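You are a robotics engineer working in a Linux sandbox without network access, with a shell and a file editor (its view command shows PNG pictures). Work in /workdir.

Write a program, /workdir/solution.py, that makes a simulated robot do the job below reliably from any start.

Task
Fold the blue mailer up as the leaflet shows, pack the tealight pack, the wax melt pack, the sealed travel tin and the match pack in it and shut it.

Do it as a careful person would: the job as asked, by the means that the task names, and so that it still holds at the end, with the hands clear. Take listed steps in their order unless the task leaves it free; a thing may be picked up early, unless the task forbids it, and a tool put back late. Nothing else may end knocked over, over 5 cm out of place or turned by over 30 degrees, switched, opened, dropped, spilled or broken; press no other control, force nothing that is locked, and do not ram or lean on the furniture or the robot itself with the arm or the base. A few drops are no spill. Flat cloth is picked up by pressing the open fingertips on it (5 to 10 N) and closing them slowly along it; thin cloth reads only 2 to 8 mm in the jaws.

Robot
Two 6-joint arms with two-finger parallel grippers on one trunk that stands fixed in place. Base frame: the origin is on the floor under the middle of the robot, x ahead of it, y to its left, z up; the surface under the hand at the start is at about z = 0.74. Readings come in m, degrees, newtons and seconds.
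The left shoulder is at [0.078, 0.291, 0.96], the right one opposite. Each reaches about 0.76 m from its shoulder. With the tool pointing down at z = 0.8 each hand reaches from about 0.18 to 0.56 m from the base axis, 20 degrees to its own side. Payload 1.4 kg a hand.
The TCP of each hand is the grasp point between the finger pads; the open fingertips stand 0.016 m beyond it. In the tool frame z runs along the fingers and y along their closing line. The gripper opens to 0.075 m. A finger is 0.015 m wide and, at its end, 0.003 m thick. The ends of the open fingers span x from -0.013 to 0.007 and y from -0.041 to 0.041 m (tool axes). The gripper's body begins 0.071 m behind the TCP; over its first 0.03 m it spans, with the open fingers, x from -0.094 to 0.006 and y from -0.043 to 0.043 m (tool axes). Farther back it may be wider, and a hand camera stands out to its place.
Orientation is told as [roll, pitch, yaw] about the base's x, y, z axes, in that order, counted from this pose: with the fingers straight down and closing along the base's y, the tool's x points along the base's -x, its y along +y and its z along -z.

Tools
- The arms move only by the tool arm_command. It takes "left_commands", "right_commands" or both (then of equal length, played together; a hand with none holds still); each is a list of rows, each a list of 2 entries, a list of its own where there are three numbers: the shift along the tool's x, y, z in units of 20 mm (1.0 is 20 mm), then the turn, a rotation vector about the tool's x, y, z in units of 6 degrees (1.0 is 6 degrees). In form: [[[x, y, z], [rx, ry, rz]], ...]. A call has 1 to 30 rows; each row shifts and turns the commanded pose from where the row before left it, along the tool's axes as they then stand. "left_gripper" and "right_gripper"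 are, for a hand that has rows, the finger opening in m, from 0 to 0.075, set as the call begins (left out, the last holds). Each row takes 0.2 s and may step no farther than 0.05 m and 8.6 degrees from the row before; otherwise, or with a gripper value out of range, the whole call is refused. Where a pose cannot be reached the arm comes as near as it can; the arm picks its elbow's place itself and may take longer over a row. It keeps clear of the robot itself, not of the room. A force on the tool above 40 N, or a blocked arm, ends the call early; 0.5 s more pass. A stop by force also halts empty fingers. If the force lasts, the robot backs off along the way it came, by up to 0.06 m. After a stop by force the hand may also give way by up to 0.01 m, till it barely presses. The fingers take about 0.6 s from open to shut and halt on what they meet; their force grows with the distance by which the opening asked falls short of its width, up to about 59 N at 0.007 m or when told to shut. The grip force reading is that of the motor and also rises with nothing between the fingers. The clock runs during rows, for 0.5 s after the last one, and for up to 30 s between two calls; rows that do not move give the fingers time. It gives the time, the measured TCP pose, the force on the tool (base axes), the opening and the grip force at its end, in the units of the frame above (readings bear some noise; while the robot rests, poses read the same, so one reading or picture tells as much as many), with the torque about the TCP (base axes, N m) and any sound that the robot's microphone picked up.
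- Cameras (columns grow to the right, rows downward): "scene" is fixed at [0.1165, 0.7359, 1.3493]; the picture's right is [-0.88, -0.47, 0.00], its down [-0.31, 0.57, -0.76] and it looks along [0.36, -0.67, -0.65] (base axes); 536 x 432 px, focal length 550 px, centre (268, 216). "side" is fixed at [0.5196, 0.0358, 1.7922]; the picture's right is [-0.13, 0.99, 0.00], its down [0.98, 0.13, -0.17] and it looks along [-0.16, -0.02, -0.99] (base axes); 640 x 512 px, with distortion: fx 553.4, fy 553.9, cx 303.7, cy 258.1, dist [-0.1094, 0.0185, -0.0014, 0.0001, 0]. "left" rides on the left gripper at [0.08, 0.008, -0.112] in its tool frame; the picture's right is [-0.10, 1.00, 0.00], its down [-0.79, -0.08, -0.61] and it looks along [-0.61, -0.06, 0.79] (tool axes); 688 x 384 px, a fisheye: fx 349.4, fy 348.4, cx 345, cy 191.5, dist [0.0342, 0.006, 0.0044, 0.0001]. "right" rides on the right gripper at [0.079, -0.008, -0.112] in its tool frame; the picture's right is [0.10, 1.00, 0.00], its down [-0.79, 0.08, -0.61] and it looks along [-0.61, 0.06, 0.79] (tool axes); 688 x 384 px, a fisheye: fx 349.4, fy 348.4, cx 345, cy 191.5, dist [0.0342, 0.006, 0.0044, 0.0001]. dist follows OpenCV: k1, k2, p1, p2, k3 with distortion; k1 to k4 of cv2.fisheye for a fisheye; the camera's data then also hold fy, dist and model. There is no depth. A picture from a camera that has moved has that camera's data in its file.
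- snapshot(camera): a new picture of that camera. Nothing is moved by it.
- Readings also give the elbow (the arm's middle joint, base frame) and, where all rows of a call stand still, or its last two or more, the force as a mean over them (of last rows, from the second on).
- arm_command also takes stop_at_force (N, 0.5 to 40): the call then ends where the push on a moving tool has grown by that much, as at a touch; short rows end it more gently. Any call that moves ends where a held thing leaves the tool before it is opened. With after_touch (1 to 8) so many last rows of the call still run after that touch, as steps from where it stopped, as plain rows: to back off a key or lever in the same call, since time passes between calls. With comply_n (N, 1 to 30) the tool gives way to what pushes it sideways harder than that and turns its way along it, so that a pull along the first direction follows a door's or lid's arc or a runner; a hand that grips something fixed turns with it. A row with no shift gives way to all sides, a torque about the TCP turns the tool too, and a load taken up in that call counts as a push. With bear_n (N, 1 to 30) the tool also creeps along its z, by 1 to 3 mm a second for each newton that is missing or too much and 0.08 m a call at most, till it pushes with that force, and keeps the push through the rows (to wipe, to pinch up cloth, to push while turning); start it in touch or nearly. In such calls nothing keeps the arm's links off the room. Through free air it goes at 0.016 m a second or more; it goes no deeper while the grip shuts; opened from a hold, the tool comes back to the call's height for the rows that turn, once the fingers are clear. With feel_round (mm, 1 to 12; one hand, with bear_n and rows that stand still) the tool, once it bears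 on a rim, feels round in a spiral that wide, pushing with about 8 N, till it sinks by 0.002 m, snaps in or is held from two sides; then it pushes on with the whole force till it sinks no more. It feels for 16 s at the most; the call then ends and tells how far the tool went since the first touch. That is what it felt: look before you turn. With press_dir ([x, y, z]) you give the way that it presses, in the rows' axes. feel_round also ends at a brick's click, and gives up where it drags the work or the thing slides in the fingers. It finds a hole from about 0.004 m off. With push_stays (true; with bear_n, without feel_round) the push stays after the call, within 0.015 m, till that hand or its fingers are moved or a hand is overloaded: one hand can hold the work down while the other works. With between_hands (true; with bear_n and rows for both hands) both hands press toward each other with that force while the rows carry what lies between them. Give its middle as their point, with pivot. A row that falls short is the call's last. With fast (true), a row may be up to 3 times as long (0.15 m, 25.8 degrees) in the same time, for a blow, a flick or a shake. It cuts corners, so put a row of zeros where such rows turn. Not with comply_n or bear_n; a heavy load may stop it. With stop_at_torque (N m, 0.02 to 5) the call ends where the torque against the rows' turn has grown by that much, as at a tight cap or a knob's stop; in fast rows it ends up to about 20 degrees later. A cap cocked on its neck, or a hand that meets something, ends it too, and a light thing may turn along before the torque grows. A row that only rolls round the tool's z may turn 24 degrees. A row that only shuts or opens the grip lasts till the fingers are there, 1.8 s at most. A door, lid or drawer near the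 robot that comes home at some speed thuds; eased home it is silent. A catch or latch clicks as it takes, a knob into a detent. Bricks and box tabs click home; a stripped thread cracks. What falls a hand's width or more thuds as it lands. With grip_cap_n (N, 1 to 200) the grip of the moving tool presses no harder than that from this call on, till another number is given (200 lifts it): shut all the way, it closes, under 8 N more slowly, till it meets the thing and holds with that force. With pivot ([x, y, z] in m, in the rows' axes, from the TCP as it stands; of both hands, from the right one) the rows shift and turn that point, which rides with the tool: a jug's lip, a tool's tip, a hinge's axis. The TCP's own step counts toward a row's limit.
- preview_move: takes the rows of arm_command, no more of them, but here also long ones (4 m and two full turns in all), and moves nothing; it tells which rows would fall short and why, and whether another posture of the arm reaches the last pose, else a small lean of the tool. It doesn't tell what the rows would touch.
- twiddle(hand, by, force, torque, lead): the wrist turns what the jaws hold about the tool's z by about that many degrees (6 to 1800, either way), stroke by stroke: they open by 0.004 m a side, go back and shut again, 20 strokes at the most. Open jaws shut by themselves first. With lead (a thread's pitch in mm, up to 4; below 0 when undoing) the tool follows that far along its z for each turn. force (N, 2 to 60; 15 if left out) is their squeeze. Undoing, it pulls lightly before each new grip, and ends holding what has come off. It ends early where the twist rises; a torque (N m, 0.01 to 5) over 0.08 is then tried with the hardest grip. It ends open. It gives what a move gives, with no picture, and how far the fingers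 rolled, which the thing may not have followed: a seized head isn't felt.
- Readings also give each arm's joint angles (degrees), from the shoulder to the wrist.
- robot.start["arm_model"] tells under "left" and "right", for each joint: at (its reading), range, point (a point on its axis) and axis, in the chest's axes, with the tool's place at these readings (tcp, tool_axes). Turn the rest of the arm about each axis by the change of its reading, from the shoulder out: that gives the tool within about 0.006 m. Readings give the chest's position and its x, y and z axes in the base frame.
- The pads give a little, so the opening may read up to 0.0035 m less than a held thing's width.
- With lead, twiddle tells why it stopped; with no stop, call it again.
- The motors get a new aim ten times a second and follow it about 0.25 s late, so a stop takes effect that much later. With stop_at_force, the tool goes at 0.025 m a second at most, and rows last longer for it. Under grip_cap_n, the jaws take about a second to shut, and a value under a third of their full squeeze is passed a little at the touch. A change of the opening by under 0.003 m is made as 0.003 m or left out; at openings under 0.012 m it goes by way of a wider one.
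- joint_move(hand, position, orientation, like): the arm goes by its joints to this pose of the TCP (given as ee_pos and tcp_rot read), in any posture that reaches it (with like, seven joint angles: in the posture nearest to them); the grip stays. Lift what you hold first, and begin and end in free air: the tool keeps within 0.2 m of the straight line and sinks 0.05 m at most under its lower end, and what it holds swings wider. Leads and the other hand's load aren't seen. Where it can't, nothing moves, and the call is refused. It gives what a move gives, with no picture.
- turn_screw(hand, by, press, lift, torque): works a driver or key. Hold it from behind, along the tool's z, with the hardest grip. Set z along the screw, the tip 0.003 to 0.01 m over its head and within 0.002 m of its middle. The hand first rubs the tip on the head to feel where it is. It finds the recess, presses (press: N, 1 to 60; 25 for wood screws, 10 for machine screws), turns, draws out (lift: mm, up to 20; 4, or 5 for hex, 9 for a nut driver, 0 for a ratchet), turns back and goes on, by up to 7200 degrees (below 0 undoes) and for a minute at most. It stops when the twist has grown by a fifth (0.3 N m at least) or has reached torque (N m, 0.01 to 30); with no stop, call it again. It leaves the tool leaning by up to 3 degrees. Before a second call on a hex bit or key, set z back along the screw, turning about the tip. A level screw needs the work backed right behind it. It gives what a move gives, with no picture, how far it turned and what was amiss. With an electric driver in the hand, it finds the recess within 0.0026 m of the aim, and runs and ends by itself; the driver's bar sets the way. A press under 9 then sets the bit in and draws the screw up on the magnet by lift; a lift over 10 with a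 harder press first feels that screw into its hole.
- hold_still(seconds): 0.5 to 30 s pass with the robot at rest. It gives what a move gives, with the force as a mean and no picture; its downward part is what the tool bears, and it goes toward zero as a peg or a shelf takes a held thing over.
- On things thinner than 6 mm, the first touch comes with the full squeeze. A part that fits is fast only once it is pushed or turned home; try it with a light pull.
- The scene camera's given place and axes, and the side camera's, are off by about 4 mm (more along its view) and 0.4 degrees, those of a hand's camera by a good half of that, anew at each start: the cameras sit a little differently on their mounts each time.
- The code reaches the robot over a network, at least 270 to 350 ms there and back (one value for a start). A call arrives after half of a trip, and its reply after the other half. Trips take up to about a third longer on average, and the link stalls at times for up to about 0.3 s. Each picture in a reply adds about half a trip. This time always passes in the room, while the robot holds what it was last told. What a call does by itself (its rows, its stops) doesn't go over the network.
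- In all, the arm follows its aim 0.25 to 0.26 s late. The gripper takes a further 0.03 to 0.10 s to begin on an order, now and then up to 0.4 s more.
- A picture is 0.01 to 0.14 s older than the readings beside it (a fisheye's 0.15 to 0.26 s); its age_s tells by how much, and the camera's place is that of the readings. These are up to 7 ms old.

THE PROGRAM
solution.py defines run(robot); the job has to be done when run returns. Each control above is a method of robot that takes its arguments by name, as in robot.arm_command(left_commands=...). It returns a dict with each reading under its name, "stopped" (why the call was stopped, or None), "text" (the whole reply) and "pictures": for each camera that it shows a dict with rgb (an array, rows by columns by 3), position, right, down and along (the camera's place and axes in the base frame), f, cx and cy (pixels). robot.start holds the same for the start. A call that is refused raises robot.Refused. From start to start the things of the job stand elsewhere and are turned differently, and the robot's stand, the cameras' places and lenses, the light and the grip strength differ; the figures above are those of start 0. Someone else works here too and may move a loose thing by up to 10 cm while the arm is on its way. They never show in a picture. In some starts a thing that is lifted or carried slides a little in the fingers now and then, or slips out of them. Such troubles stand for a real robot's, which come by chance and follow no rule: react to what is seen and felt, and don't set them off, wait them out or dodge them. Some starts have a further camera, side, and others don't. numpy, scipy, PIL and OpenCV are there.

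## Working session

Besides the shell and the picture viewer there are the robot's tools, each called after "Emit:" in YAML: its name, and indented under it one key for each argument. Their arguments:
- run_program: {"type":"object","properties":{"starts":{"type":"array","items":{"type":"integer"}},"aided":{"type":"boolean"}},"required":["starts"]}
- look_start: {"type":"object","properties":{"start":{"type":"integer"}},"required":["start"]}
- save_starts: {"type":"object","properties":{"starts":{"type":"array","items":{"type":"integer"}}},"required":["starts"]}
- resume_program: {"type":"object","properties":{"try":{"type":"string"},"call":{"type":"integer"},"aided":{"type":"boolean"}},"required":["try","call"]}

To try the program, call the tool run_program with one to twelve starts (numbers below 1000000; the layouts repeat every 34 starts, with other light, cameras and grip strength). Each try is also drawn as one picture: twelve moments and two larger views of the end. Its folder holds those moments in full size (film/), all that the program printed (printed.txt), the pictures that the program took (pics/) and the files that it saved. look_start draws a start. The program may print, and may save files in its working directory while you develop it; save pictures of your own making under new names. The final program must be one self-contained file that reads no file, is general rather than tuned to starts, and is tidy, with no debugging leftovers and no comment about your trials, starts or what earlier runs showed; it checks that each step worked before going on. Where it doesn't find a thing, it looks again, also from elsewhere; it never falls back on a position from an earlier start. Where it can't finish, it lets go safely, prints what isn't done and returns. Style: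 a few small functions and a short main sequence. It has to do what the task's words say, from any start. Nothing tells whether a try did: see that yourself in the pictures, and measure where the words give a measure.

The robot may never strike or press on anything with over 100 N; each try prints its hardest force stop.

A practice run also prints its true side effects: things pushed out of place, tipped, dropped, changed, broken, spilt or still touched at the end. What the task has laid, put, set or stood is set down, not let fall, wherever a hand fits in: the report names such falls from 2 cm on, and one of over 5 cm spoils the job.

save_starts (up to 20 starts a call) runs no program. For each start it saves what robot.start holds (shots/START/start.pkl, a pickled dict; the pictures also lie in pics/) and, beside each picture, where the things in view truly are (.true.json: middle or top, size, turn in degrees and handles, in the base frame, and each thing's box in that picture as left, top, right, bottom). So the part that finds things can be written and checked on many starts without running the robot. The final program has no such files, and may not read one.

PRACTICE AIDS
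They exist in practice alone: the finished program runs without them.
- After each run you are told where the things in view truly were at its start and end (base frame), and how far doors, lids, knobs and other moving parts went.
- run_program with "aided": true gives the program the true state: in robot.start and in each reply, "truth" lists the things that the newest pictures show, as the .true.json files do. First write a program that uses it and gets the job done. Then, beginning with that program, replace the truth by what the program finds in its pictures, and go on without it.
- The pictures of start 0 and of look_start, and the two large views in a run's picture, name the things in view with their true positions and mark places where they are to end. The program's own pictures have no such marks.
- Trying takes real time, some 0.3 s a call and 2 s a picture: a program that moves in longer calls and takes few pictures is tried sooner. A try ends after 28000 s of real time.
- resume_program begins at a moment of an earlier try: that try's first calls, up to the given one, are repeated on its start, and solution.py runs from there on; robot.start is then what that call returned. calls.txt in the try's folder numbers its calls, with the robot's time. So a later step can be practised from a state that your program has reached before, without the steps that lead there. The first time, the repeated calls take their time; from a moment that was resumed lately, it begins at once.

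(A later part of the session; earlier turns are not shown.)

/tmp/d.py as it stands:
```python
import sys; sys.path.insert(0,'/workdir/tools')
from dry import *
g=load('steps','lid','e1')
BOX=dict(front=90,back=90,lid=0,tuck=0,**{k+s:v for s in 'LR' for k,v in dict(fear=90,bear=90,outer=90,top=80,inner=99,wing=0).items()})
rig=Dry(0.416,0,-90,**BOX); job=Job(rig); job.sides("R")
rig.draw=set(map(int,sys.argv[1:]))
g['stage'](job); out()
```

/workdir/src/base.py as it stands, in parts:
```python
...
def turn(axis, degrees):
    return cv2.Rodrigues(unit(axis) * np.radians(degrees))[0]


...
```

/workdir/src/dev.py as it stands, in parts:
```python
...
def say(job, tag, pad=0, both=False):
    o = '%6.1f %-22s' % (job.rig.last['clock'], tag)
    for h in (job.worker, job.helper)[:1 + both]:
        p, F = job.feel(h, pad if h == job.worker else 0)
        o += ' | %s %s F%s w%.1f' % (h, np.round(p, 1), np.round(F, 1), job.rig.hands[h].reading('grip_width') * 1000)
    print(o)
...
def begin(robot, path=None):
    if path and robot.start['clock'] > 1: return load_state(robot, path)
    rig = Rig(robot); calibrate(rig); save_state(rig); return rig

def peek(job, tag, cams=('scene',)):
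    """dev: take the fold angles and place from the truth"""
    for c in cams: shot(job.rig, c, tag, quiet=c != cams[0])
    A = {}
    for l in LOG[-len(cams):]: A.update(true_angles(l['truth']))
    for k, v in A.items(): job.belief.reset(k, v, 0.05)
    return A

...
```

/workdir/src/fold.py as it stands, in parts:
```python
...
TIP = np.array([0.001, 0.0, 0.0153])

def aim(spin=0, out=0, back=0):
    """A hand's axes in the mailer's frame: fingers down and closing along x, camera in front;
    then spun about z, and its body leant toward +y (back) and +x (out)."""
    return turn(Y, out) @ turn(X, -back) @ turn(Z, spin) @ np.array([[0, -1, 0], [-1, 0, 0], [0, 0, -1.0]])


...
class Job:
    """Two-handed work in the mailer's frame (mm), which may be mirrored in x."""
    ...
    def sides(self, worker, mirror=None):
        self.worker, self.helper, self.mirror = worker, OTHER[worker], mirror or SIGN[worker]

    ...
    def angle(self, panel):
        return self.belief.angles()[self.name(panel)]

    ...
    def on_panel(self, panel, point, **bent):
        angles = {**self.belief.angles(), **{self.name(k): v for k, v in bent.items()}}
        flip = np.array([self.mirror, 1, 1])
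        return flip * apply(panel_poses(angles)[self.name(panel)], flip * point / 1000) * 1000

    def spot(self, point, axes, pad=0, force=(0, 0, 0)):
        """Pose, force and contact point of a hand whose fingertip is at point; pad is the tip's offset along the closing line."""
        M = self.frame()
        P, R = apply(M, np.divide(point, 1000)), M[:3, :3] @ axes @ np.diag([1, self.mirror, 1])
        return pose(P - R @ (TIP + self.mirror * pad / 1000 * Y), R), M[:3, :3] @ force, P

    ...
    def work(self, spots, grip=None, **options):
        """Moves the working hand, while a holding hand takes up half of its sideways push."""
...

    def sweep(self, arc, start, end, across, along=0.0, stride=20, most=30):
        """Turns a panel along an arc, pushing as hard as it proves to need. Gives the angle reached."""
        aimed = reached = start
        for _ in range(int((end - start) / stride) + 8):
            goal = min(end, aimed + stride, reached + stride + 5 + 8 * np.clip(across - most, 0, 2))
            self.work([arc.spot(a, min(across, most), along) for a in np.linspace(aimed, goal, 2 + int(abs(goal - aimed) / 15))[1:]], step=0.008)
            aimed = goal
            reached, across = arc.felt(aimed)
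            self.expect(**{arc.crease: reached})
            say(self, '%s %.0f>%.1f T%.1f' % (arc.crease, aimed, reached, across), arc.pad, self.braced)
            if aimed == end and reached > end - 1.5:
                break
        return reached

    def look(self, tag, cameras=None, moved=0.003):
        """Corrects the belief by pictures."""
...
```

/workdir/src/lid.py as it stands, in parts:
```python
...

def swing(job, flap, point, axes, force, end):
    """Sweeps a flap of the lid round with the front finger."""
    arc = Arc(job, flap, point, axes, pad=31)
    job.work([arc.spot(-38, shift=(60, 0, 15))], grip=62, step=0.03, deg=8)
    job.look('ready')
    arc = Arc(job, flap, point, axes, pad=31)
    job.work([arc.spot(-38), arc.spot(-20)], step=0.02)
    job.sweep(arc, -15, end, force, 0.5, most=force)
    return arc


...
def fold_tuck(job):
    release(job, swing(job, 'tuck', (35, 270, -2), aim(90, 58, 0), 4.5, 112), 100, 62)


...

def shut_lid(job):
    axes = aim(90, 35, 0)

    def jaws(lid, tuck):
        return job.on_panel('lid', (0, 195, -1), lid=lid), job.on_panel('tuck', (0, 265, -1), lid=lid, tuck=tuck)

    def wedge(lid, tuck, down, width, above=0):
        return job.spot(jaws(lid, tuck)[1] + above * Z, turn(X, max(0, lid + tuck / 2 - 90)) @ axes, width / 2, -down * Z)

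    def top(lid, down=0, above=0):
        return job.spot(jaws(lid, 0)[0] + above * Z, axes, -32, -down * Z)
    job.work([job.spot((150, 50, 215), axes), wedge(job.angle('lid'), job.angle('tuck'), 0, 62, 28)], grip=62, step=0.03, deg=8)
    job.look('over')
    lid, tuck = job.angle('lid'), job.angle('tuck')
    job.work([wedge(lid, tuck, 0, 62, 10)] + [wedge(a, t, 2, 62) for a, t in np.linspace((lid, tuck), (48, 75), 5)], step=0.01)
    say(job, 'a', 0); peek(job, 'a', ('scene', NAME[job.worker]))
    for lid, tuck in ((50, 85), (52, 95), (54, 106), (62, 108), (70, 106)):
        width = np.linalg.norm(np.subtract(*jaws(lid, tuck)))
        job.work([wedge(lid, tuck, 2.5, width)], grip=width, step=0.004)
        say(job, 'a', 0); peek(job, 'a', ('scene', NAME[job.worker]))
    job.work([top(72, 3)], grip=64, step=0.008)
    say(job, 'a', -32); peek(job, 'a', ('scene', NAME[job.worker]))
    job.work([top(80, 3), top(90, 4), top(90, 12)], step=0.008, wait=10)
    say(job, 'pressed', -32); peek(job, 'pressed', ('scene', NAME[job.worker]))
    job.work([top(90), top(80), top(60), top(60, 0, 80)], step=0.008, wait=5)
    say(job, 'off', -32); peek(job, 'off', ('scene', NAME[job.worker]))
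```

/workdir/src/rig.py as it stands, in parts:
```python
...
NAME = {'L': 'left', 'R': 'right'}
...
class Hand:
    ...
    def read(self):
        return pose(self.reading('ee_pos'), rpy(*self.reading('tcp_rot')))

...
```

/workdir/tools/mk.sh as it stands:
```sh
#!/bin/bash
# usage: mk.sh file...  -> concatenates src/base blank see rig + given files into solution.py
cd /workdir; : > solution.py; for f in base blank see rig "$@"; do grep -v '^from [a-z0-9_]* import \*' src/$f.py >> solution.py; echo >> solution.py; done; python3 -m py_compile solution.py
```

```bash
cd /workdir && head -48 $(ls -d runs/* | tail -1)/printed.txt | cut -c1-170
```

```text
  #3 clamp n248 at 418 -2 -90.4 err -3 -2 -0 lid=-1(-5)
  #6 ready n219 at 421 -3 -90.6 err -4 3 0 lid=-3(0)
 400.1 tuck 5>14.0 T3.3       | R [ 37.6  57.  208.1] F[ 0.1 -3.3 -0.3] w61.9 | L [-66.4  57.8  96.9] F[-3.2  1.9 -7.1] w2.3
 401.5 tuck 25>19.6 T3.5      | R [ 37.   53.5 208.3] F[ 0.3 -3.3 -1.4] w61.9 | L [-67.2  58.1  97. ] F[-1.7  1.1 -5.5] w2.3
 402.7 tuck 45>29.4 T3.8      | R [ 37.2  47.3 207.3] F[-0.6 -2.7 -3.3] w61.9 | L [-67.4  58.1  96.4] F[-1.2  0.8 -3.9] w2.3
 403.9 tuck 54>32.2 T4.3      | R [ 37.   45.9 206.3] F[-0.9 -2.6 -4.4] w61.9 | L [-67.7  58.   97.1] F[-1.1  0.2 -3.3] w2.3
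 404.9 tuck 57>33.7 T4.7      | R [ 36.9  45.1 205.8] F[-0.9 -2.6 -5.2] w61.9 | L [-67.4  57.7  97.2] F[-1.2  0.2 -2.6] w2.3
 405.9 tuck 60>34.0 T4.8      | R [ 37.1  45.1 205.3] F[-1.1 -2.5 -5.7] w61.9 | L [-67.5  57.7  97.2] F[-1.   0.3 -2.2] w2.3
 407.0 tuck 62>34.4 T4.7      | R [ 37.2  45.  205. ] F[-1.2 -2.3 -5.8] w61.9 | L [-67.6  57.8  97. ] F[-0.9  0.2 -2.2] w2.3
 408.0 tuck 61>34.6 T4.8      | R [ 37.3  44.9 204.9] F[-1.2 -2.4 -5.8] w61.9 | L [-67.5  57.8  97.1] F[-1.   0.1 -2.1] w2.3
 409.0 tuck 62>34.6 T4.6      | R [ 37.4  44.9 204.9] F[-1.4 -2.1 -5.9] w61.9 | L [-67.9  57.9  97.5] F[-0.9  0.1 -2.3] w2.3
 410.0 tuck 60>35.4 T4.8      | R [ 37.3  44.1 205.3] F[-1.3 -2.3 -5.8] w61.9 | L [-67.6  57.8  97. ] F[-1.2  0.1 -2.3] w2.3
 411.0 tuck 63>35.0 T4.7      | R [ 36.8  44.8 204.5] F[-1.2 -2.2 -5.8] w61.9 | L [-67.5  57.9  97.1] F[-1.   0.  -2.1] w2.3
 412.1 tuck 62>35.3 T4.9      | R [ 36.9  44.5 204.6] F[-1.1 -2.4 -5.8] w61.9 | L [-67.6  57.8  96.7] F[-1.1  0.  -2.1] w2.3
 413.1 tuck 63>35.4 T4.7      | R [ 36.8  44.6 204.4] F[-1.2 -2.1 -5.9] w61.9 | L [-67.6  57.8  97.1] F[-1.  -0.  -2.1] w2.3
 414.1 tuck 62>35.4 T4.9      | R [ 36.8  44.5 204.5] F[-1.  -2.4 -5.8] w61.9 | L [-67.6  57.8  96.9] F[-1.   0.1 -2.1] w2.3
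  #9 rest n193 at 419 -4 -91.8 err -3 1 0 lid=-3(1) tuck=62(12)
STATE 417.9
  #12 ready n270 at 419 -4 -91.9 err -3 1 0 lid=-3(1) tuck=62(12)
 426.7 wing 5>15.3 T2.9       | R [116.6  53.2 104.1] F[ 0.4 -3.   0.3] w61.9 | L [-66.5  57.8  96.5] F[-2.5  3.6 -7.8] w2.3
 427.9 wing 25>20.3 T3.3      | R [117.1  49.8 104.6] F[-0.5 -3.2 -0. ] w61.9 | L [-67.4  58.2  96.7] F[-0.6  3.  -7.8] w2.3
 429.3 wing 45>38.4 T3.6      | R [112.9  39.1 104.5] F[-2.2 -2.8  0. ] w61.9 | L [-68.2  58.5  96.5] F[ 0.8  2.7 -7.8] w2.3
 430.6 wing 64>60.5 T3.3      | R [102.9  29.1 104.8] F[-3.1 -1.3  0.1] w61.9 | L [-67.1  57.8  96.5] F[ 1.7  1.9 -7.6] w2.3
 432.1 wing 84>82.7 T3.4      | R [ 89.9  23.6 107.3] F[-3.7  0.8 -0.1] w62.3 | L [-67.1  58.2  96.9] F[ 2.7  1.  -7.4] w2.3
 433.4 wing 104>104.7 T2.8    | R [ 76.2  25.  107.9] F[-2.6  1.  -0.2] w62.3 | L [-67.5  58.1  96.5] F[ 3.1 -0.4 -7.3] w2.3
 434.8 wing 124>121.5 T3.8    | R [ 67.8  30.7 108.8] F[-3.3  1.9 -0.7] w62.3 | L [-67.4  57.5  96.5] F[ 2.5 -1.  -7.2] w2.3
 435.8 wing 130>132.3 T3.7    | R [ 63.3  34.9 109.4] F[-3.1  2.  -0.5] w62.3 | L [-67.8  57.7  97. ] F[ 3.3 -1.6 -7.3] w2.3
 437.6 squeezed               | R [ 61.1  53.8 108.9] F[-0.8  0.9 -1.1] w5.7 | L [-68.   58.3  96.4] F[-0.1  0.6 -7.3] w2.3
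  #15 rest n240 at 419 -5 -91.9 err -4 1 -1 lid=-3(-0) tuck=61(12) wingR=88(92)
 456.1 taken                  | L [150.5  54.7 123.5] F[-0.1  0.3 -0.2] w61.6 | R [ -9.2  17.  116.1] F[ 1.1  1.9 -1.7] w0.0
  #18 ready n261 at 420 -5 -91.3 err -3 1 -0 tuck=60(9) wingR=88(92)
 462.9 wing 5>29.9 T-0.2      | L [114.4  44.3 104.6] F[-0.9  0.6 -0.2] w61.6 | R [-24.3  37.6 130.2] F[ 0.8  1.5 -0.6] w0.0
 464.9 wing 25>21.9 T-0.8     | L [113.9  49.6 105.3] F[0.1 0.8 0.3] w61.6 | R [ -7.9  16.4 116.7] F[ 0.8  0.6 -1.1] w0.0
 466.2 wing 45>31.6 T-0.3     | L [112.7  43.9 105.7] F[-0.3  0.5 -0.1] w61.6 | R [ -9.9  12.1 111.7] F[ 1.2  1.6 -1.5] w0.0
 467.4 wing 57>46.9 T0.1      | L [106.3  37.5 106.1] F[ 0.  -0.1  0. ] w61.6 | R [-10.3  11.7 110.8] F[ 1.1  1.9 -1.4] w0.0
 468.7 wing 72>69.0 T-0.2     | L [ 96.2  30.5 106.5] F[0.1 0.1 0.2] w61.6 | R [ -8.8  11.9 111.7] F[ 1.3  1.9 -1.2] w0.0
 469.9 wing 92>88.5 T0.1      | L [ 85.5  28.7 105.8] F[-0.2  0.9  0. ] w61.6 | R [-10.1  11.5 110.7] F[ 1.2  2.  -1.4] w0.0
 471.2 wing 112>112.1 T0.5    | L [ 73.2  30.3 106.5] F[-0.3  0.7 -0.1] w61.6 | R [-11.2  12.6 111.2] F[ 1.3  2.1 -1.4] w0.0
 472.4 wing 130>133.5 T1.5    | L [ 61.9  33.8 109.7] F[-1.1  1.1 -0.2] w61.6 | R [-10.4  12.4 110.8] F[ 1.1  1.2 -1. ] w0.0
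 474.0 squeezed               | L [ 60.9  59.8 105.5] F[-0.2  0.3  0.3] w0.0 | R [-12.   14.3 111.9] F[ 1.   1.8 -1.1] w0.0
  #21 rest n87 at 413 -6 -91.1 err 14 12 -14 tuck=61(9) wingL=91(1) wingR=88(92)
STATE 487.0
  #24 over n107 at 416 -10 -90.3 err 13 13 -12 tuck=61(10) wingL=91(1) wingR=88(92)
 496.4 a                      | L [ -5.8   7.7 164.6] F[ -7.    1.5 -13.6] w61.9
  #25 a M[403 -23 742] y-78.0 t1 tuck=17 lid=5 wingR=92 topL=80 back=90 topR=80 innerL=99 front=90 bearL=90
 498.8 a                      | L [ -7.6   9.  154.6] F[ -5.4   0.7 -12.3] w55.5
  #27 a M[408 -22 765] y-79.0 t24 tuck=8 lid=41 front=90 wingR=92 wingL=-3 topL=83 topR=80 innerL=96 outerL=90 back=90
 500.9 a                      | L [ -8.8  -0.2 132.4] F[-1.6 -0.4 -6.7] w50.2
```

```bash
cd /workdir && python3 - <<'E'
s=open('src/fold.py').read()
s=s.replace("stride=20, most=30):","stride=20):").replace(" + 8 * np.clip(across - most, 0, 2))",")").replace("min(across, most)","across")
s=s.replace('''                break
        return reached
''','''                break
        if reached < end - 12:
            raise Failed('the %s does not fold' % arc.crease)
        return reached
''')
s=s.replace('''def aim(''','''class Failed(Exception):
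    pass


def aim(''',1)
s=s.replace('''    def spot(self, point, axes, pad=0, force=(0, 0, 0)):
        """Pose, force and contact point of a hand whose fingertip is at point; pad is the tip's offset along the closing line."""
''','''    def tip(self, pad):
        """A point of the fingertips in the tool's frame: pad is its offset along the closing line, or (toward the camera, that)."""
        x, y = pad if isinstance(pad, tuple) else (0, pad)
        return TIP + np.array([x, self.mirror * y, 0]) / 1000

    def spot(self, point, axes, pad=0, force=(0, 0, 0)):
        """Pose, force and contact point of a hand whose fingertip is at point."""
''')
s=s.replace("R @ (TIP + self.mirror * pad / 1000 * Y)","R @ self.tip(pad)").replace("TIP + self.mirror * pad / 1000 * Y","self.tip(pad)")
open('src/fold.py','w').write(s)
s=open('src/lid.py').read()
s=s.replace("def swing(job, flap, point, axes, force, end):","def swing(job, flap, point, axes, force, end, pad=31, stride=20):").replace("axes, pad=31)\n    job","axes, pad=pad)\n    job")
s=s.replace("force, 0.5, most=force)","force, stride=stride)")
s=s.replace("(35, 270, -2), aim(90, 58, 0), 4.5, 112)","(35, 270, -1), aim(90, 58, 0), 5, 110, (6, 31), 15)")
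open('src/lid.py','w').write(s)
E
grep -n "def swing" -A10 src/lid.py; python3 /tmp/d.py | cut -c1-200 | sed -n 5,18p; tools/mk.sh dev fold steps lid e1
```

```text
18:def swing(job, flap, point, axes, force, end, pad=31, stride=20):
19-    """Sweeps a flap of the lid round with the front finger."""
20-    arc = Arc(job, flap, point, axes, pad=pad)
21-    job.work([arc.spot(-38, shift=(60, 0, 15))], grip=62, step=0.03, deg=8)
22-    job.look('ready')
23-    arc = Arc(job, flap, point, axes, pad=pad)
24-    job.work([arc.spot(-38), arc.spot(-20)], step=0.02)
25-    job.sweep(arc, -15, end, force, stride=stride)
26-    return arc
27-
28-
 5 swing:21 L lid:f=0(@0) L wingL:f=0(@0) L wingL:rail=7(@0)
 6 swing:24 L lid:f=0(@0) L wingL:f=0(@0) L wingL:rail=7(@0) R tuck:f=4(@1)
 7 swing:25 L lid:f=0(@0) L spring=-10 L wingL:f=0(@0) L wingL:rail=7(@0) R tuck:f=0(@0)
 8 swing:25 L lid:f=0(@0) L wingL:f=0(@0) L wingL:rail=7(@0) R tuck:f=2(@0)
 9 swing:25 L lid:f=0(@0) L wingL:f=0(@0) L wingL:rail=7(@0) R tuck:f=0(@0)
10 swing:25 L lid:f=0(@0) L wingL:f=0(@0) L wingL:rail=7(@0) R tuck:f=0(@0)
11 swing:25 L lid:f=0(@0) L wingL:f=0(@0) L wingL:rail=7(@0) R tuck:f=0(@0)
12 swing:25 L lid:f=0(@0) L wingL:f=0(@0) L wingL:rail=7(@0) R tuck:f=0(@0)
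13 swing:25 L lid:f=0(@0) L wingL:f=0(@0) L wingL:rail=7(@0) R tuck:f=0(@0)
14 swing:25 L lid:f=0(@0) L wingL:f=0(@0) L wingL:rail=7(@0) R tuck:f=0(@0)
15 swing:25 L lid:f=0(@0) L wingL:f=0(@0) L wingL:rail=7(@0) R tuck:f=0(@0)
16 release:30 L lid:f=0(@0) L wingL:f=0(@0) L wingL:rail=7(@0) R tuck:f=7(@0)
17 release:31 L lid:f=0(@0) L wingL:f=0(@0) L wingL:rail=7(@0)
18 swing:21 L lid:f=0(@0) L wingL:f=0(@0) L wingL:rail=7(@0)
```

Emit:
resume_program:
  try: "042_start14"
  call: 215
  aided: true

```text
start 14: the program ran to its end; ended at 547 s after 115 calls; force stops 0; side effects: none; picture: runs/050_start14/film.png
truly, at the start (base frame, m): blue mailer middle [0.435, -0.082, 0.741], turned 2.0 degrees; tealight pack middle [0.445, 0.307, 0.749], turned 145.0 degrees; blue mailer inside top [0.435, -0.078, 0.743], turned 2.0 degrees; wax melt pack middle [0.692, 0.286, 0.749], turned -147.0 degrees; sealed travel tin middle [0.583, -0.344, 0.75], turned 106.0 degrees; match pack middle [0.487, -0.296, 0.748], turned 131.0 degrees; blue votive cup middle [0.39, -0.51, 0.766], turned -90.0 degrees; green votive cup middle [0.39, -0.61, 0.766], turned -90.0 degrees; white votive cup middle [0.49, -0.51, 0.766], turned -90.0 degrees; red votive cup middle [0.49, -0.61, 0.766], turned -90.0 degrees; blue mailer left lid wing middle [0.325, 0.09, 0.741], turned to 0.0 degrees (shut 90.0, open 0.0); blue mailer left back ear middle [0.316, 0.001, 0.741], turned to 0.0 degrees (shut 90.0, open 0.0); blue mailer lid middle [0.429, 0.093, 0.741], turned to -0.0 degrees (shut 90.0, open 0.0); blue mailer left inner wall middle [0.249, -0.089, 0.741], turned to -0.0 degrees (shut 90.0, open 0.0); blue mailer left wall top middle [0.281, -0.088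, 0.741], turned to -0.0 degrees (shut 90.0, open 0.0); blue mailer tuck flap middle [0.426, 0.175, 0.741], turned to -0.0 degrees (shut 90.0, open 0.0)
truly, at the end (base frame, m): blue mailer middle [0.434, -0.005, 0.741], turned -92.0 degrees; tealight pack middle [0.445, 0.307, 0.749], turned 145.0 degrees; wax melt pack middle [0.692, 0.286, 0.749], turned -147.0 degrees; sealed travel tin middle [0.583, -0.344, 0.75], turned 106.0 degrees; match pack middle [0.56, -0.277, 0.748], turned 130.0 degrees; blue mailer tuck flap middle [0.373, -0.003, 0.86], turned to 46.8 degrees (shut 90.0, open 0.0); blue mailer lid middle [0.444, -0.006, 0.833], turned to 53.6 degrees (shut 90.0, open 0.0); blue mailer left lid wing middle [0.434, 0.076, 0.816], turned to 91.5 degrees (shut 90.0, open 0.0); blue mailer right lid wing middle [0.429, -0.086, 0.816], turned to 92.1 degrees (shut 90.0, open 0.0); blue mailer front wall middle [0.375, -0.004, 0.77], turned to 90.9 degrees (shut 90.0, open 0.0); blue mailer left wall top middle [0.437, 0.085, 0.8], turned to 80.2 degrees (shut 90.0, open 0.0); blue mailer right wall top middle [0.431, -0.095, 0.8], turned to 80.3 degrees (shut 90.0, open 0.0); blue mailer left front ear middle [0.404, 0.086, 0.769], turned to 89.5 degrees (shut 90.0, open 0.0); blue mailer left inner wall middle [0.436, 0.081, 0.772], turned to 99.0 degrees (shut 90.0, open 0.0); blue mailer left outer wall middle [0.437, 0.088, 0.771], turned to 89.6 degrees (shut 90.0, open 0.0); blue mailer back wall middle [0.492, -0.007, 0.771], turned to 91.3 degrees (shut 90.0, open 0.0)
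truly, parts that move: blue mailer left lid wing turns from 90 (shut) to 0 (open) degrees: 0 at the start, -0.3 to 172 on the way, 91.5 at the end; blue mailer left back ear turns from 90 (shut) to 0 (open) degrees: 0 at the start, 0 to 89.5 on the way, 89.5 at the end; blue mailer lid turns from 90 (shut) to 0 (open) degrees: -0 at the start, -5.6 to 86.8 on the way, 53.6 at the end; blue mailer left inner wall turns from 90 (shut) to 0 (open) degrees: -0 at the start, -0 to 99 on the way, 99 at the end; blue mailer left wall top turns from 90 (shut) to 0 (open) degrees: -0 at the start, -0 to 80.2 on the way, 80.2 at the end; blue mailer tuck flap turns from 90 (shut) to 0 (open) degrees: -0 at the start, -0 to 112.1 on the way, 46.8 at the end; blue mailer front wall turns from 90 (shut) to 0 (open) degrees: 90.1 at the start, 90.1 to 91 on the way, 90.9 at the end; blue mailer right inner wall turns from 90 (shut) to 0 (open) degrees: 98.9 at the start, 98.9 to 98.9 on the way, 98.9 at the end
  0.1] w62.7 | R [  9.7  47.3 183.3] F[ 3.3 -0.  -6.7] w2.3
 470.4 wing 117>120.9 T2.6    | L [ 66.4  26.4 109.1] F[-2.1  1.6 -0.1] w62.7 | R [  9.6  47.4 183.3] F[ 3.3 -0.9 -6.9] w2.3
 471.6 wing 130>135.6 T2.7    | L [ 58.9  31.6 110.6] F[-2.1  1.7 -0.2] w62.7 | R [  9.8  47.4 183.3] F[ 3.5 -1.8 -6.9] w2.3
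 473.5 squeezed               | L [ 59.3  59.4 109.6] F[-0.5  0.6 -0.5] w5.3 | R [ 11.8  45.3 183.4] F[ 0.5  1.  -7.1] w2.3
  #21 rest n231 at 419 -4 -90.4 err -1 1 1 tuck=60(64) wingL=90(92) wingR=86(92)
STATE 486.1
  #24 over n333 at 418 -4 -92.0 err -2 -1 -1 wingR=87(92)
 495.4 a                      | L [  0.1 -24.  122.6] F[-1.3  1.4 -4.2] w61.9
  #25 a M[422  -3 741] y-91.0 t0 tuck=88 lid=40 wingL=92 wingR=92 front=90 topL=80 topR=80 innerL=99 back=91 outerL=90
 497.7 a                      | L [ -0.4 -28.5 112.9] F[-0.9  1.4 -4.2] w54.7
  #27 a M[421  -3 741] y-91.0 t0 tuck=89 lid=49 wingL=92 front=90 wingR=92 topL=80 topR=80 innerL=99 back=91 outerL=90
 499.8 a                      | L [  0.4 -32.3 103.6] F[-0.7  2.1 -3.5] w49.0
  #29 a M[422  -3 741] y-91.0 t0 tuck=91 lid=56 front=90 wingL=92 wingR=92 topL=80 topR=80 innerL=99 back=91 outerL=90
 501.9 a                      | L [  2.3 -32.5  94.9] F[-0.1  1.9 -2.3] w44.5
  #31 a M[432  -2 741] y-92.0 t0 tuck=80 lid=65 front=90 wingL=92 wingR=92 topL=80 fearL=90 topR=80 innerL=99 outerL=90
 504.8 a                      | L [  3.7 -36.5  79.6] F[ 0.   1.2 -1. ] w44.5
  #33 a M[434  -2 741] y-92.0 t0 tuck=74 lid=74 front=90 wingL=92 topL=80 fearL=90 wingR=92 innerL=99 topR=80 outerL=90
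 507.2 a                      | L [  3.9 -39.2  69.9] F[-0.8  2.1 -2.7] w44.1
  #35 a M[436  -1 741] y-92.0 t0 tuck=72 front=90 lid=78 wingL=92 fearL=90 topL=80 innerL=99 wingR=92 outerL=90 topR=80
 510.1 a                      | L [  5.3 -13.1  81.7] F[-0.8 -0.9 -2.4] w64.2
  #37 a M[435  -1 741] y-92.0 t0 tuck=59 front=90 lid=78 wingL=92 topL=80 fearL=90 wingR=92 innerL=99 topR=80 outerL=90
 516.2 pressed                | L [  3.7 -17.9  67.6] F[ -3.1  -0.4 -16.2] w64.2
  #39 pressed M[434  -1 741] y-92.0 t0 tuck=40 front=91 lid=87 fearL=90 wingL=92 topL=80 innerL=99 wingR=92 outerL=90 topR=80
 525.0 off                    | L [  1.4  -5.5 175.1] F[-0.1  0.2  0.9] w64.2
  #41 off M[434  -5 741] y-92.0 t0 tuck=47 lid=54 wingL=92 wingR=92 front=91 topL=80 topR=80 innerL=99 outerL=90 innerR=99
  #43 later M[434  -5 741] y-92.0 t0 tuck=47 lid=54 wingL=92 wingR=92 front=91 topL=80 topR=80 fearL=90 innerL=99 outerL=90
```

```bash
cd /workdir && head -42 $(ls -d runs/* | tail -1)/printed.txt | cut -c1-170
```

```text
  #3 clamp n247 at 418 -2 -90.4 err -3 -2 -0 lid=-2(-5)
  #6 ready n205 at 421 -3 -90.4 err -4 3 1 lid=-3(1)
 399.6 tuck 0>11.6 T4.0       | R [ 35.7  57.2 210.2] F[ 0.2 -4.   0.3] w61.9 | L [-66.5  58.7  96.9] F[-3.5  2.3 -8.3] w2.3
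 400.8 tuck 15>15.8 T3.8      | R [ 35.9  54.4 210.3] F[ 0.6 -3.7 -0.9] w61.9 | L [-66.9  58.9  96.7] F[-2.4  1.7 -6.6] w2.3
 402.0 tuck 30>23.1 T4.5      | R [ 35.6  49.5 210. ] F[ 0.6 -4.1 -2.1] w61.9 | L [-66.8  58.3  96.3] F[-1.9  1.5 -5.1] w2.3
 403.2 tuck 43>27.0 T4.9      | R [ 35.8  47.  209.3] F[-0.3 -3.7 -3.9] w61.6 | L [-67.1  58.3  96.3] F[-2.1  1.1 -3.5] w2.3
 404.3 tuck 47>29.1 T5.0      | R [ 36.2  45.9 208.4] F[-0.7 -3.4 -4.6] w61.6 | L [-67.   58.   96.4] F[-1.9  1.2 -2.8] w2.3
 405.3 tuck 49>34.6 T5.5      | R [ 35.3  42.2 207.5] F[-0.3 -3.6 -4.8] w61.9 | L [-66.8  58.   96.5] F[-2.1  0.8 -2.6] w2.3
 406.2 tuck 55>44.7 T5.6      | R [ 35.6  36.3 203.8] F[-0.7 -2.8 -5.4] w61.9 | L [-67.1  58.3  96.6] F[-1.8  0.8 -1.6] w2.3
 407.4 tuck 65>66.3 T5.2      | R [ 35.2  26.5 192.7] F[ 0.2 -1.6 -5.1] w61.9 | L [-67.4  58.7  96.4] F[-1.2  0.3 -0.7] w2.3
 408.8 tuck 80>77.6 T5.2      | R [ 36.2  24.3 185.3] F[-1.2  0.4 -5.6] w61.9 | L [-67.6  59.3  96.8] F[-0.4 -0.8 -0.5] w2.3
 410.0 tuck 95>95.4 T5.5      | R [ 37.9  22.9 173.3] F[-1.3  1.4 -5.5] w62.3 | L [-65.8  58.4  96.8] F[-0.  -1.6  0. ] w2.3
 411.2 tuck 110>110.9 T6.1    | R [ 39.1  25.1 163.3] F[-1.9  2.7 -5.6] w62.3 | L [-66.2  58.6  96.6] F[ 0.7 -2.7  0.2] w2.3
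 412.2 tuck 110>113.4 T6.3    | R [ 38.7  25.3 161.6] F[-1.6  2.8 -5.7] w62.3 | L [-66.4  58.5  96.5] F[ 0.9 -2.9  1. ] w2.3
  #9 rest n217 at 420 -3 -91.2 err -3 3 -0 lid=-3(0) tuck=60(59)
STATE 416.3
  #12 ready n309 at 419 -4 -91.3 err -4 2 -0
 425.1 wing 5>17.4 T2.8       | R [115.5  51.6 103.1] F[ 1.4 -3.2  0.6] w61.9 | L [-66.3  58.1  96.5] F[-2.2  4.2 -7.6] w2.3
 426.4 wing 25>24.5 T2.8      | R [116.3  46.9 104.2] F[-0.  -3.   0.1] w61.9 | L [-67.3  57.3  95.7] F[-0.7  3.4 -7.6] w2.3
 427.6 wing 45>32.1 T3.3      | R [115.4  41.9 103.5] F[-2.5 -2.4 -0.1] w61.9 | L [-67.5  57.1  96.1] F[ 0.3  2.7 -7.7] w2.3
 428.8 wing 57>47.1 T3.6      | R [109.8  33.9 103.4] F[-3.4 -1.8 -0.2] w61.9 | L [-66.2  56.7  96. ] F[ 0.7  2.4 -7.5] w2.3
 430.0 wing 72>74.7 T3.1      | R [ 96.3  20.7 104.1] F[-3.1 -0.3  0.4] w62.3 | L [-66.7  57.   96.1] F[ 1.9  1.9 -7.5] w2.3
 431.2 wing 92>92.6 T2.4      | R [ 83.8  19.2 106.1] F[-2.4  0.2 -0.2] w62.3 | L [-67.1  57.5  96.3] F[ 2.5  0.7 -7.4] w2.3
 432.4 wing 112>108.2 T3.5    | R [ 73.6  22.5 106.8] F[-3.2  1.6 -0.4] w62.3 | L [-67.2  57.4  95.9] F[ 2.3 -0.  -7.2] w2.3
 433.9 wing 130>132.4 T2.9    | R [ 62.2  32.9 108.2] F[-2.5  1.4 -0.3] w62.3 | L [-67.6  58.1  96.5] F[ 3.4 -1.4 -7.3] w2.3
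 435.7 squeezed               | R [ 60.7  55.3 108. ] F[-0.8  1.2 -0.7] w6.1 | L [-67.6  58.7  96. ] F[ 0.1  0.6 -7.1] w2.3
  #15 rest n318 at 419 -4 -91.6 err -4 2 -1 wingR=88(92)
 454.5 taken                  | L [147.8  54.6 124.4] F[-0.   0.1 -0.1] w62.3 | R [ 12.9  43.7 183.3] F[ 1.   2.  -7.6] w2.3
  #18 ready n343 at 419 -4 -91.3 err -5 1 -0 wingR=86(92)
 461.3 wing 5>12.1 T1.5       | L [113.9  54.6 104.7] F[ 0.3 -1.5  0.3] w62.3 | R [  8.7  47.1 182.9] F[-0.5  4.5 -6.2] w2.3
 463.0 wing 25>15.6 T1.2      | L [114.2  52.6 104.6] F[ 0.1 -1.2  0.4] w62.3 | R [  8.3  47.9 183.5] F[ 0.9  2.  -6.7] w2.3
 464.2 wing 41>20.0 T2.6      | L [114.3  50.  105.4] F[-0.4 -2.5  0.2] w62.3 | R [ 10.7  46.  182.9] F[ 1.4  1.8 -6.9] w2.3
 465.5 wing 45>31.8 T3.1      | L [111.5  43.8 105.6] F[-1.3 -2.8  0.1] w62.3 | R [ 10.1  46.2 183.1] F[ 2.2  3.2 -6.6] w2.3
 466.7 wing 57>58.7 T2.2      | L [102.4  30.9 104.8] F[-1.4 -1.8  0.5] w62.3 | R [ 10.5  46.5 183.3] F[ 2.8  2.7 -6.2] w2.3
 467.9 wing 77>76.4 T2.4      | L [ 93.2  25.4 106.7] F[-2.7  0.6 -0.1] w62.3 | R [ 10.2  46.7 183. ] F[ 2.8  1.  -6.5] w2.3
 469.1 wing 97>101.2 T2.2     | L [ 78.2  23.  107.3] F[-2.1  1.2  0.1] w62.7 | R [  9.7  47.3 183.3] F[ 3.3 -0.  -6.7] w2.3
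 470.4 wing 117>120.9 T2.6    | L [ 66.4  26.4 109.1] F[-2.1  1.6 -0.1] w62.7 | R [  9.6  47.4 183.3] F[ 3.3 -0.9 -6.9] w2.3
 471.6 wing 130>135.6 T2.7    | L [ 58.9  31.6 110.6] F[-2.1  1.7 -0.2] w62.7 | R [  9.8  47.4 183.3] F[ 3.5 -1.8 -6.9] w2.3
 473.5 squeezed               | L [ 59.3  59.4 109.6] F[-0.5  0.6 -0.5] w5.3 | R [ 11.8  45.3 183.4] F[ 0.5  1.  -7.1] w2.3
  #21 rest n231 at 419 -4 -90.4 err -1 1 1 tuck=60(64) wingL=90(92) wingR=86(92)
STATE 486.1
  #24 over n333 at 418 -4 -92.0 err -2 -1 -1 wingR=87(92)
```

```bash
cd /workdir && grep -n " 486.1" runs/050_start14/calls.txt
python3 - <<'E'
s=open('src/lid.py').read()
s=s[:s.index('def shut_lid')]+'''def shut_lid(job):
    axes, width = aim(90, 35, 0), 45

    def wedge(lid, tuck, back=0, down=0, above=0):
        front = job.on_panel('tuck', (0, 268, -1), lid=lid, tuck=tuck)
        return job.spot(front + above * Z, turn(X, max(0, lid + tuck / 2 - 90)) @ axes, (4, width / 2), (0, back, -down))

    def top(lid, down=0, above=0):
        return job.spot(job.on_panel('lid', (0, 195, -1), lid=lid) + above * Z, axes, (4, -32), -down * Z)

    def tell(tag):
        say(job, tag, (4, width / 2)); peek(job, tag, ('scene', NAME[job.worker]))
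    job.work([job.spot((150, 50, 215), axes), wedge(job.angle('lid'), job.angle('tuck'), above=28)], grip=width, step=0.03, deg=8)
    job.look('over')
    lid, tuck = job.angle('lid'), job.angle('tuck')
    job.work([wedge(lid, tuck, above=10), wedge(lid, tuck, 0, 1), wedge(lid + 5, 85, 0, 4), wedge(15, 108, 1.5, 5)], step=0.008)
    tell('folded')
    for stage in ((30, 110, 1, 4.5), (45, 110, 0, 3.5), (56, 110, 0, 3), (64, 110, 0, 3), (71, 108, 0, 3)):
        job.work([wedge(*stage)], step=0.006)
        tell('down')
    job.work([top(72, 3)], grip=64, step=0.008)
    tell('open')
    job.work([top(80, 3), top(90, 4), top(90, 12)], step=0.008, wait=10)
    tell('pressed')
    job.work([top(90), top(80), top(60), top(60, 0, 80)], step=0.008, wait=5)
    tell('off')
'''
open('src/lid.py','w').write(s)
E
cat > src/e1.py <<'E'
def run(robot):
    rig = begin(robot, '/workdir/runs/050_start14/state_00486.1.pkl'); job = Job(rig); job.sides('L')
    stage(job)
    rig.robot.hold_still(seconds=20); peek(job, 'later')

def stage(job):
    shut_lid(job)
E
tools/mk.sh dev fold steps lid e1
```

```text
296:296 486.1 s arm_command
```

Emit:
resume_program:
  try: "050_start14"
  call: 296
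  aided: true

```text
start 14: the program ran to its end; ended at 547 s after 34 calls; force stops 0; side effects: none; picture: runs/051_start14/film.png
truly, at the start (base frame, m): blue mailer middle [0.435, -0.082, 0.741], turned 2.0 degrees; tealight pack middle [0.445, 0.307, 0.749], turned 145.0 degrees; blue mailer inside top [0.435, -0.078, 0.743], turned 2.0 degrees; wax melt pack middle [0.692, 0.286, 0.749], turned -147.0 degrees; sealed travel tin middle [0.583, -0.344, 0.75], turned 106.0 degrees; match pack middle [0.487, -0.296, 0.748], turned 131.0 degrees; blue votive cup middle [0.39, -0.51, 0.766], turned -90.0 degrees; green votive cup middle [0.39, -0.61, 0.766], turned -90.0 degrees; white votive cup middle [0.49, -0.51, 0.766], turned -90.0 degrees; red votive cup middle [0.49, -0.61, 0.766], turned -90.0 degrees; blue mailer left lid wing middle [0.325, 0.09, 0.741], turned to 0.0 degrees (shut 90.0, open 0.0); blue mailer left back ear middle [0.316, 0.001, 0.741], turned to 0.0 degrees (shut 90.0, open 0.0); blue mailer lid middle [0.429, 0.093, 0.741], turned to -0.0 degrees (shut 90.0, open 0.0); blue mailer left inner wall middle [0.249, -0.089, 0.741], turned to -0.0 degrees (shut 90.0, open 0.0); blue mailer left wall top middle [0.281, -0.088, 0.741], turned to -0.0 degrees (shut 90.0, open 0.0); blue mailer tuck flap middle [0.426, 0.175, 0.741], turned to -0.0 degrees (shut 90.0, open 0.0)
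truly, at the end (base frame, m): blue mailer middle [0.42, 0.0, 0.741], turned -91.0 degrees; tealight pack middle [0.445, 0.307, 0.749], turned 145.0 degrees; blue mailer inside top [0.424, -0.001, 0.743], turned -91.0 degrees; wax melt pack middle [0.692, 0.286, 0.749], turned -147.0 degrees; sealed travel tin middle [0.583, -0.344, 0.75], turned 106.0 degrees; match pack middle [0.56, -0.277, 0.748], turned 130.0 degrees; blue mailer lid middle [0.42, 0.0, 0.797], turned to 91.1 degrees (shut 90.0, open 0.0); blue mailer right wall top middle [0.418, -0.091, 0.8], turned to 80.3 degrees (shut 90.0, open 0.0); blue mailer left wall top middle [0.421, 0.09, 0.8], turned to 80.2 degrees (shut 90.0, open 0.0); blue mailer front wall middle [0.36, 0.001, 0.77], turned to 89.2 degrees (shut 90.0, open 0.0); blue mailer tuck flap middle [0.363, 0.001, 0.769], turned to 88.5 degrees (shut 90.0, open 0.0); blue mailer right lid wing middle [0.418, -0.082, 0.776], turned to 92.1 degrees (shut 90.0, open 0.0); blue mailer left lid wing middle [0.421, 0.081, 0.776], turned to 91.6 degrees (shut 90.0, open 0.0); blue mailer right inner wall middle [0.418, -0.087, 0.772], turned to 98.9 degrees (shut 90.0, open 0.0); blue mailer left inner wall middle [0.421, 0.086, 0.772], turned to 99.0 degrees (shut 90.0, open 0.0); blue mailer back wall middle [0.478, -0.002, 0.771], turned to 91.2 degrees (shut 90.0, open 0.0)
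truly, parts that move: blue mailer left lid wing turns from 90 (shut) to 0 (open) degrees: 0 at the start, -0.3 to 172 on the way, 91.6 at the end; blue mailer left back ear turns from 90 (shut) to 0 (open) degrees: 0 at the start, 0 to 89.5 on the way, 89.5 at the end; blue mailer lid turns from 90 (shut) to 0 (open) degrees: -0 at the start, -5.6 to 91.1 on the way, 91.1 at the end; blue mailer left inner wall turns from 90 (shut) to 0 (open) degrees: -0 at the start, -0 to 99 on the way, 99 at the end; blue mailer left wall top turns from 90 (shut) to 0 (open) degrees: -0 at the start, -0 to 80.2 on the way, 80.2 at the end; blue mailer tuck flap turns from 90 (shut) to 0 (open) degrees: -0 at the start, -0 to 118.4 on the way, 88.5 at the end; blue mailer front wall turns from 90 (shut) to 0 (open) degrees: 90.1 at the start, 89.2 to 90.2 on the way, 89.2 at the end; blue mailer right inner wall turns from 90 (shut) to 0 (open) degrees: 98.9 at the start, 98.9 to 98.9 on the way, 98.9 at the end
  #3 over n378 at 420 -4 -90.8 err 0 -1 0 wingR=87(92)
 494.3 folded                 | L [  0.8  -3.3 148.4] F[-0.5  2.9 -4.6] w44.8
  #4 folded M[420  -3 741] y-91.0 t0 tuck=118 lid=17 wingL=92 wingR=92 back=90 topL=80 topR=80 front=90 innerL=99 innerR=99
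 497.0 down                   | L [  1.9 -23.7 127.2] F[-0.1  1.9 -3.6] w44.8
  #6 down M[422  -3 741] y-91.0 t0 tuck=118 lid=29 wingL=92 wingR=92 topL=80 topR=80 back=90 front=90 innerL=99 innerR=99
 499.9 down                   | L [  0.4 -37.3 109.7] F[-1.   1.6 -4.7] w45.2
  #8 down M[422  -3 741] y-91.0 t0 tuck=118 lid=40 wingL=92 wingR=92 front=90 topL=80 topR=80 back=91 innerL=99 innerR=99
 502.4 down                   | L [ -0.1 -46.2  89. ] F[-1.3  1.6 -4.3] w45.2
  #10 down M[422  -3 741] y-91.0 t0 tuck=116 lid=52 front=90 wingL=92 wingR=92 topL=80 topR=80 back=91 innerL=99 innerR=99
 504.8 down                   | L [ -0.3 -50.   72.1] F[-0.3  1.4 -3.2] w45.2
  #12 down M[423  -3 742] y-91.0 t0 tuck=114 lid=63 front=90 wingL=92 wingR=92 topL=80 topR=80 fearL=90 innerL=99 back=91
 507.1 down                   | L [  0.3 -51.   59.5] F[-0.7  1.6 -3.2] w45.6
  #14 down M[423  -3 741] y-91.0 t0 tuck=114 lid=70 front=90 wingL=92 wingR=92 topL=80 fearL=90 topR=80 innerL=99 fearR=90
 510.2 open                   | L [  3.8 -65.7  83.4] F[-0.9 -0.7 -3.2] w63.5
  #16 open M[421  -1 741] y-91.0 t0 tuck=102 lid=71 front=90 wingL=92 wingR=92 topL=80 topR=80 fearL=90 innerL=99 fearR=90
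 516.2 pressed                | L [  3.5 -73.7  59.2] F[ -1.3  -1.2 -12.3] w63.5
  #18 pressed M[420   0 741] y-91.0 t0 front=89 tuck=88 lid=91 wingL=92 fearL=90 topL=80 innerL=99 wingR=92 topR=80 outerL=90
 525.0 off                    | L [  0.4 -60.9 175.1] F[0.1 0.2 1.1] w63.5
  #20 off M[420   0 741] y-91.0 t0 lid=91 topR=80 front=89 topL=80 tuck=88 wingR=92 wingL=92 innerR=99 innerL=99 fearL=90
  #22 later M[420   0 741] y-91.0 t0 lid=91 topR=80 topL=80 front=89 tuck=88 wingR=92 wingL=92 innerR=99 innerL=99 back=91
```

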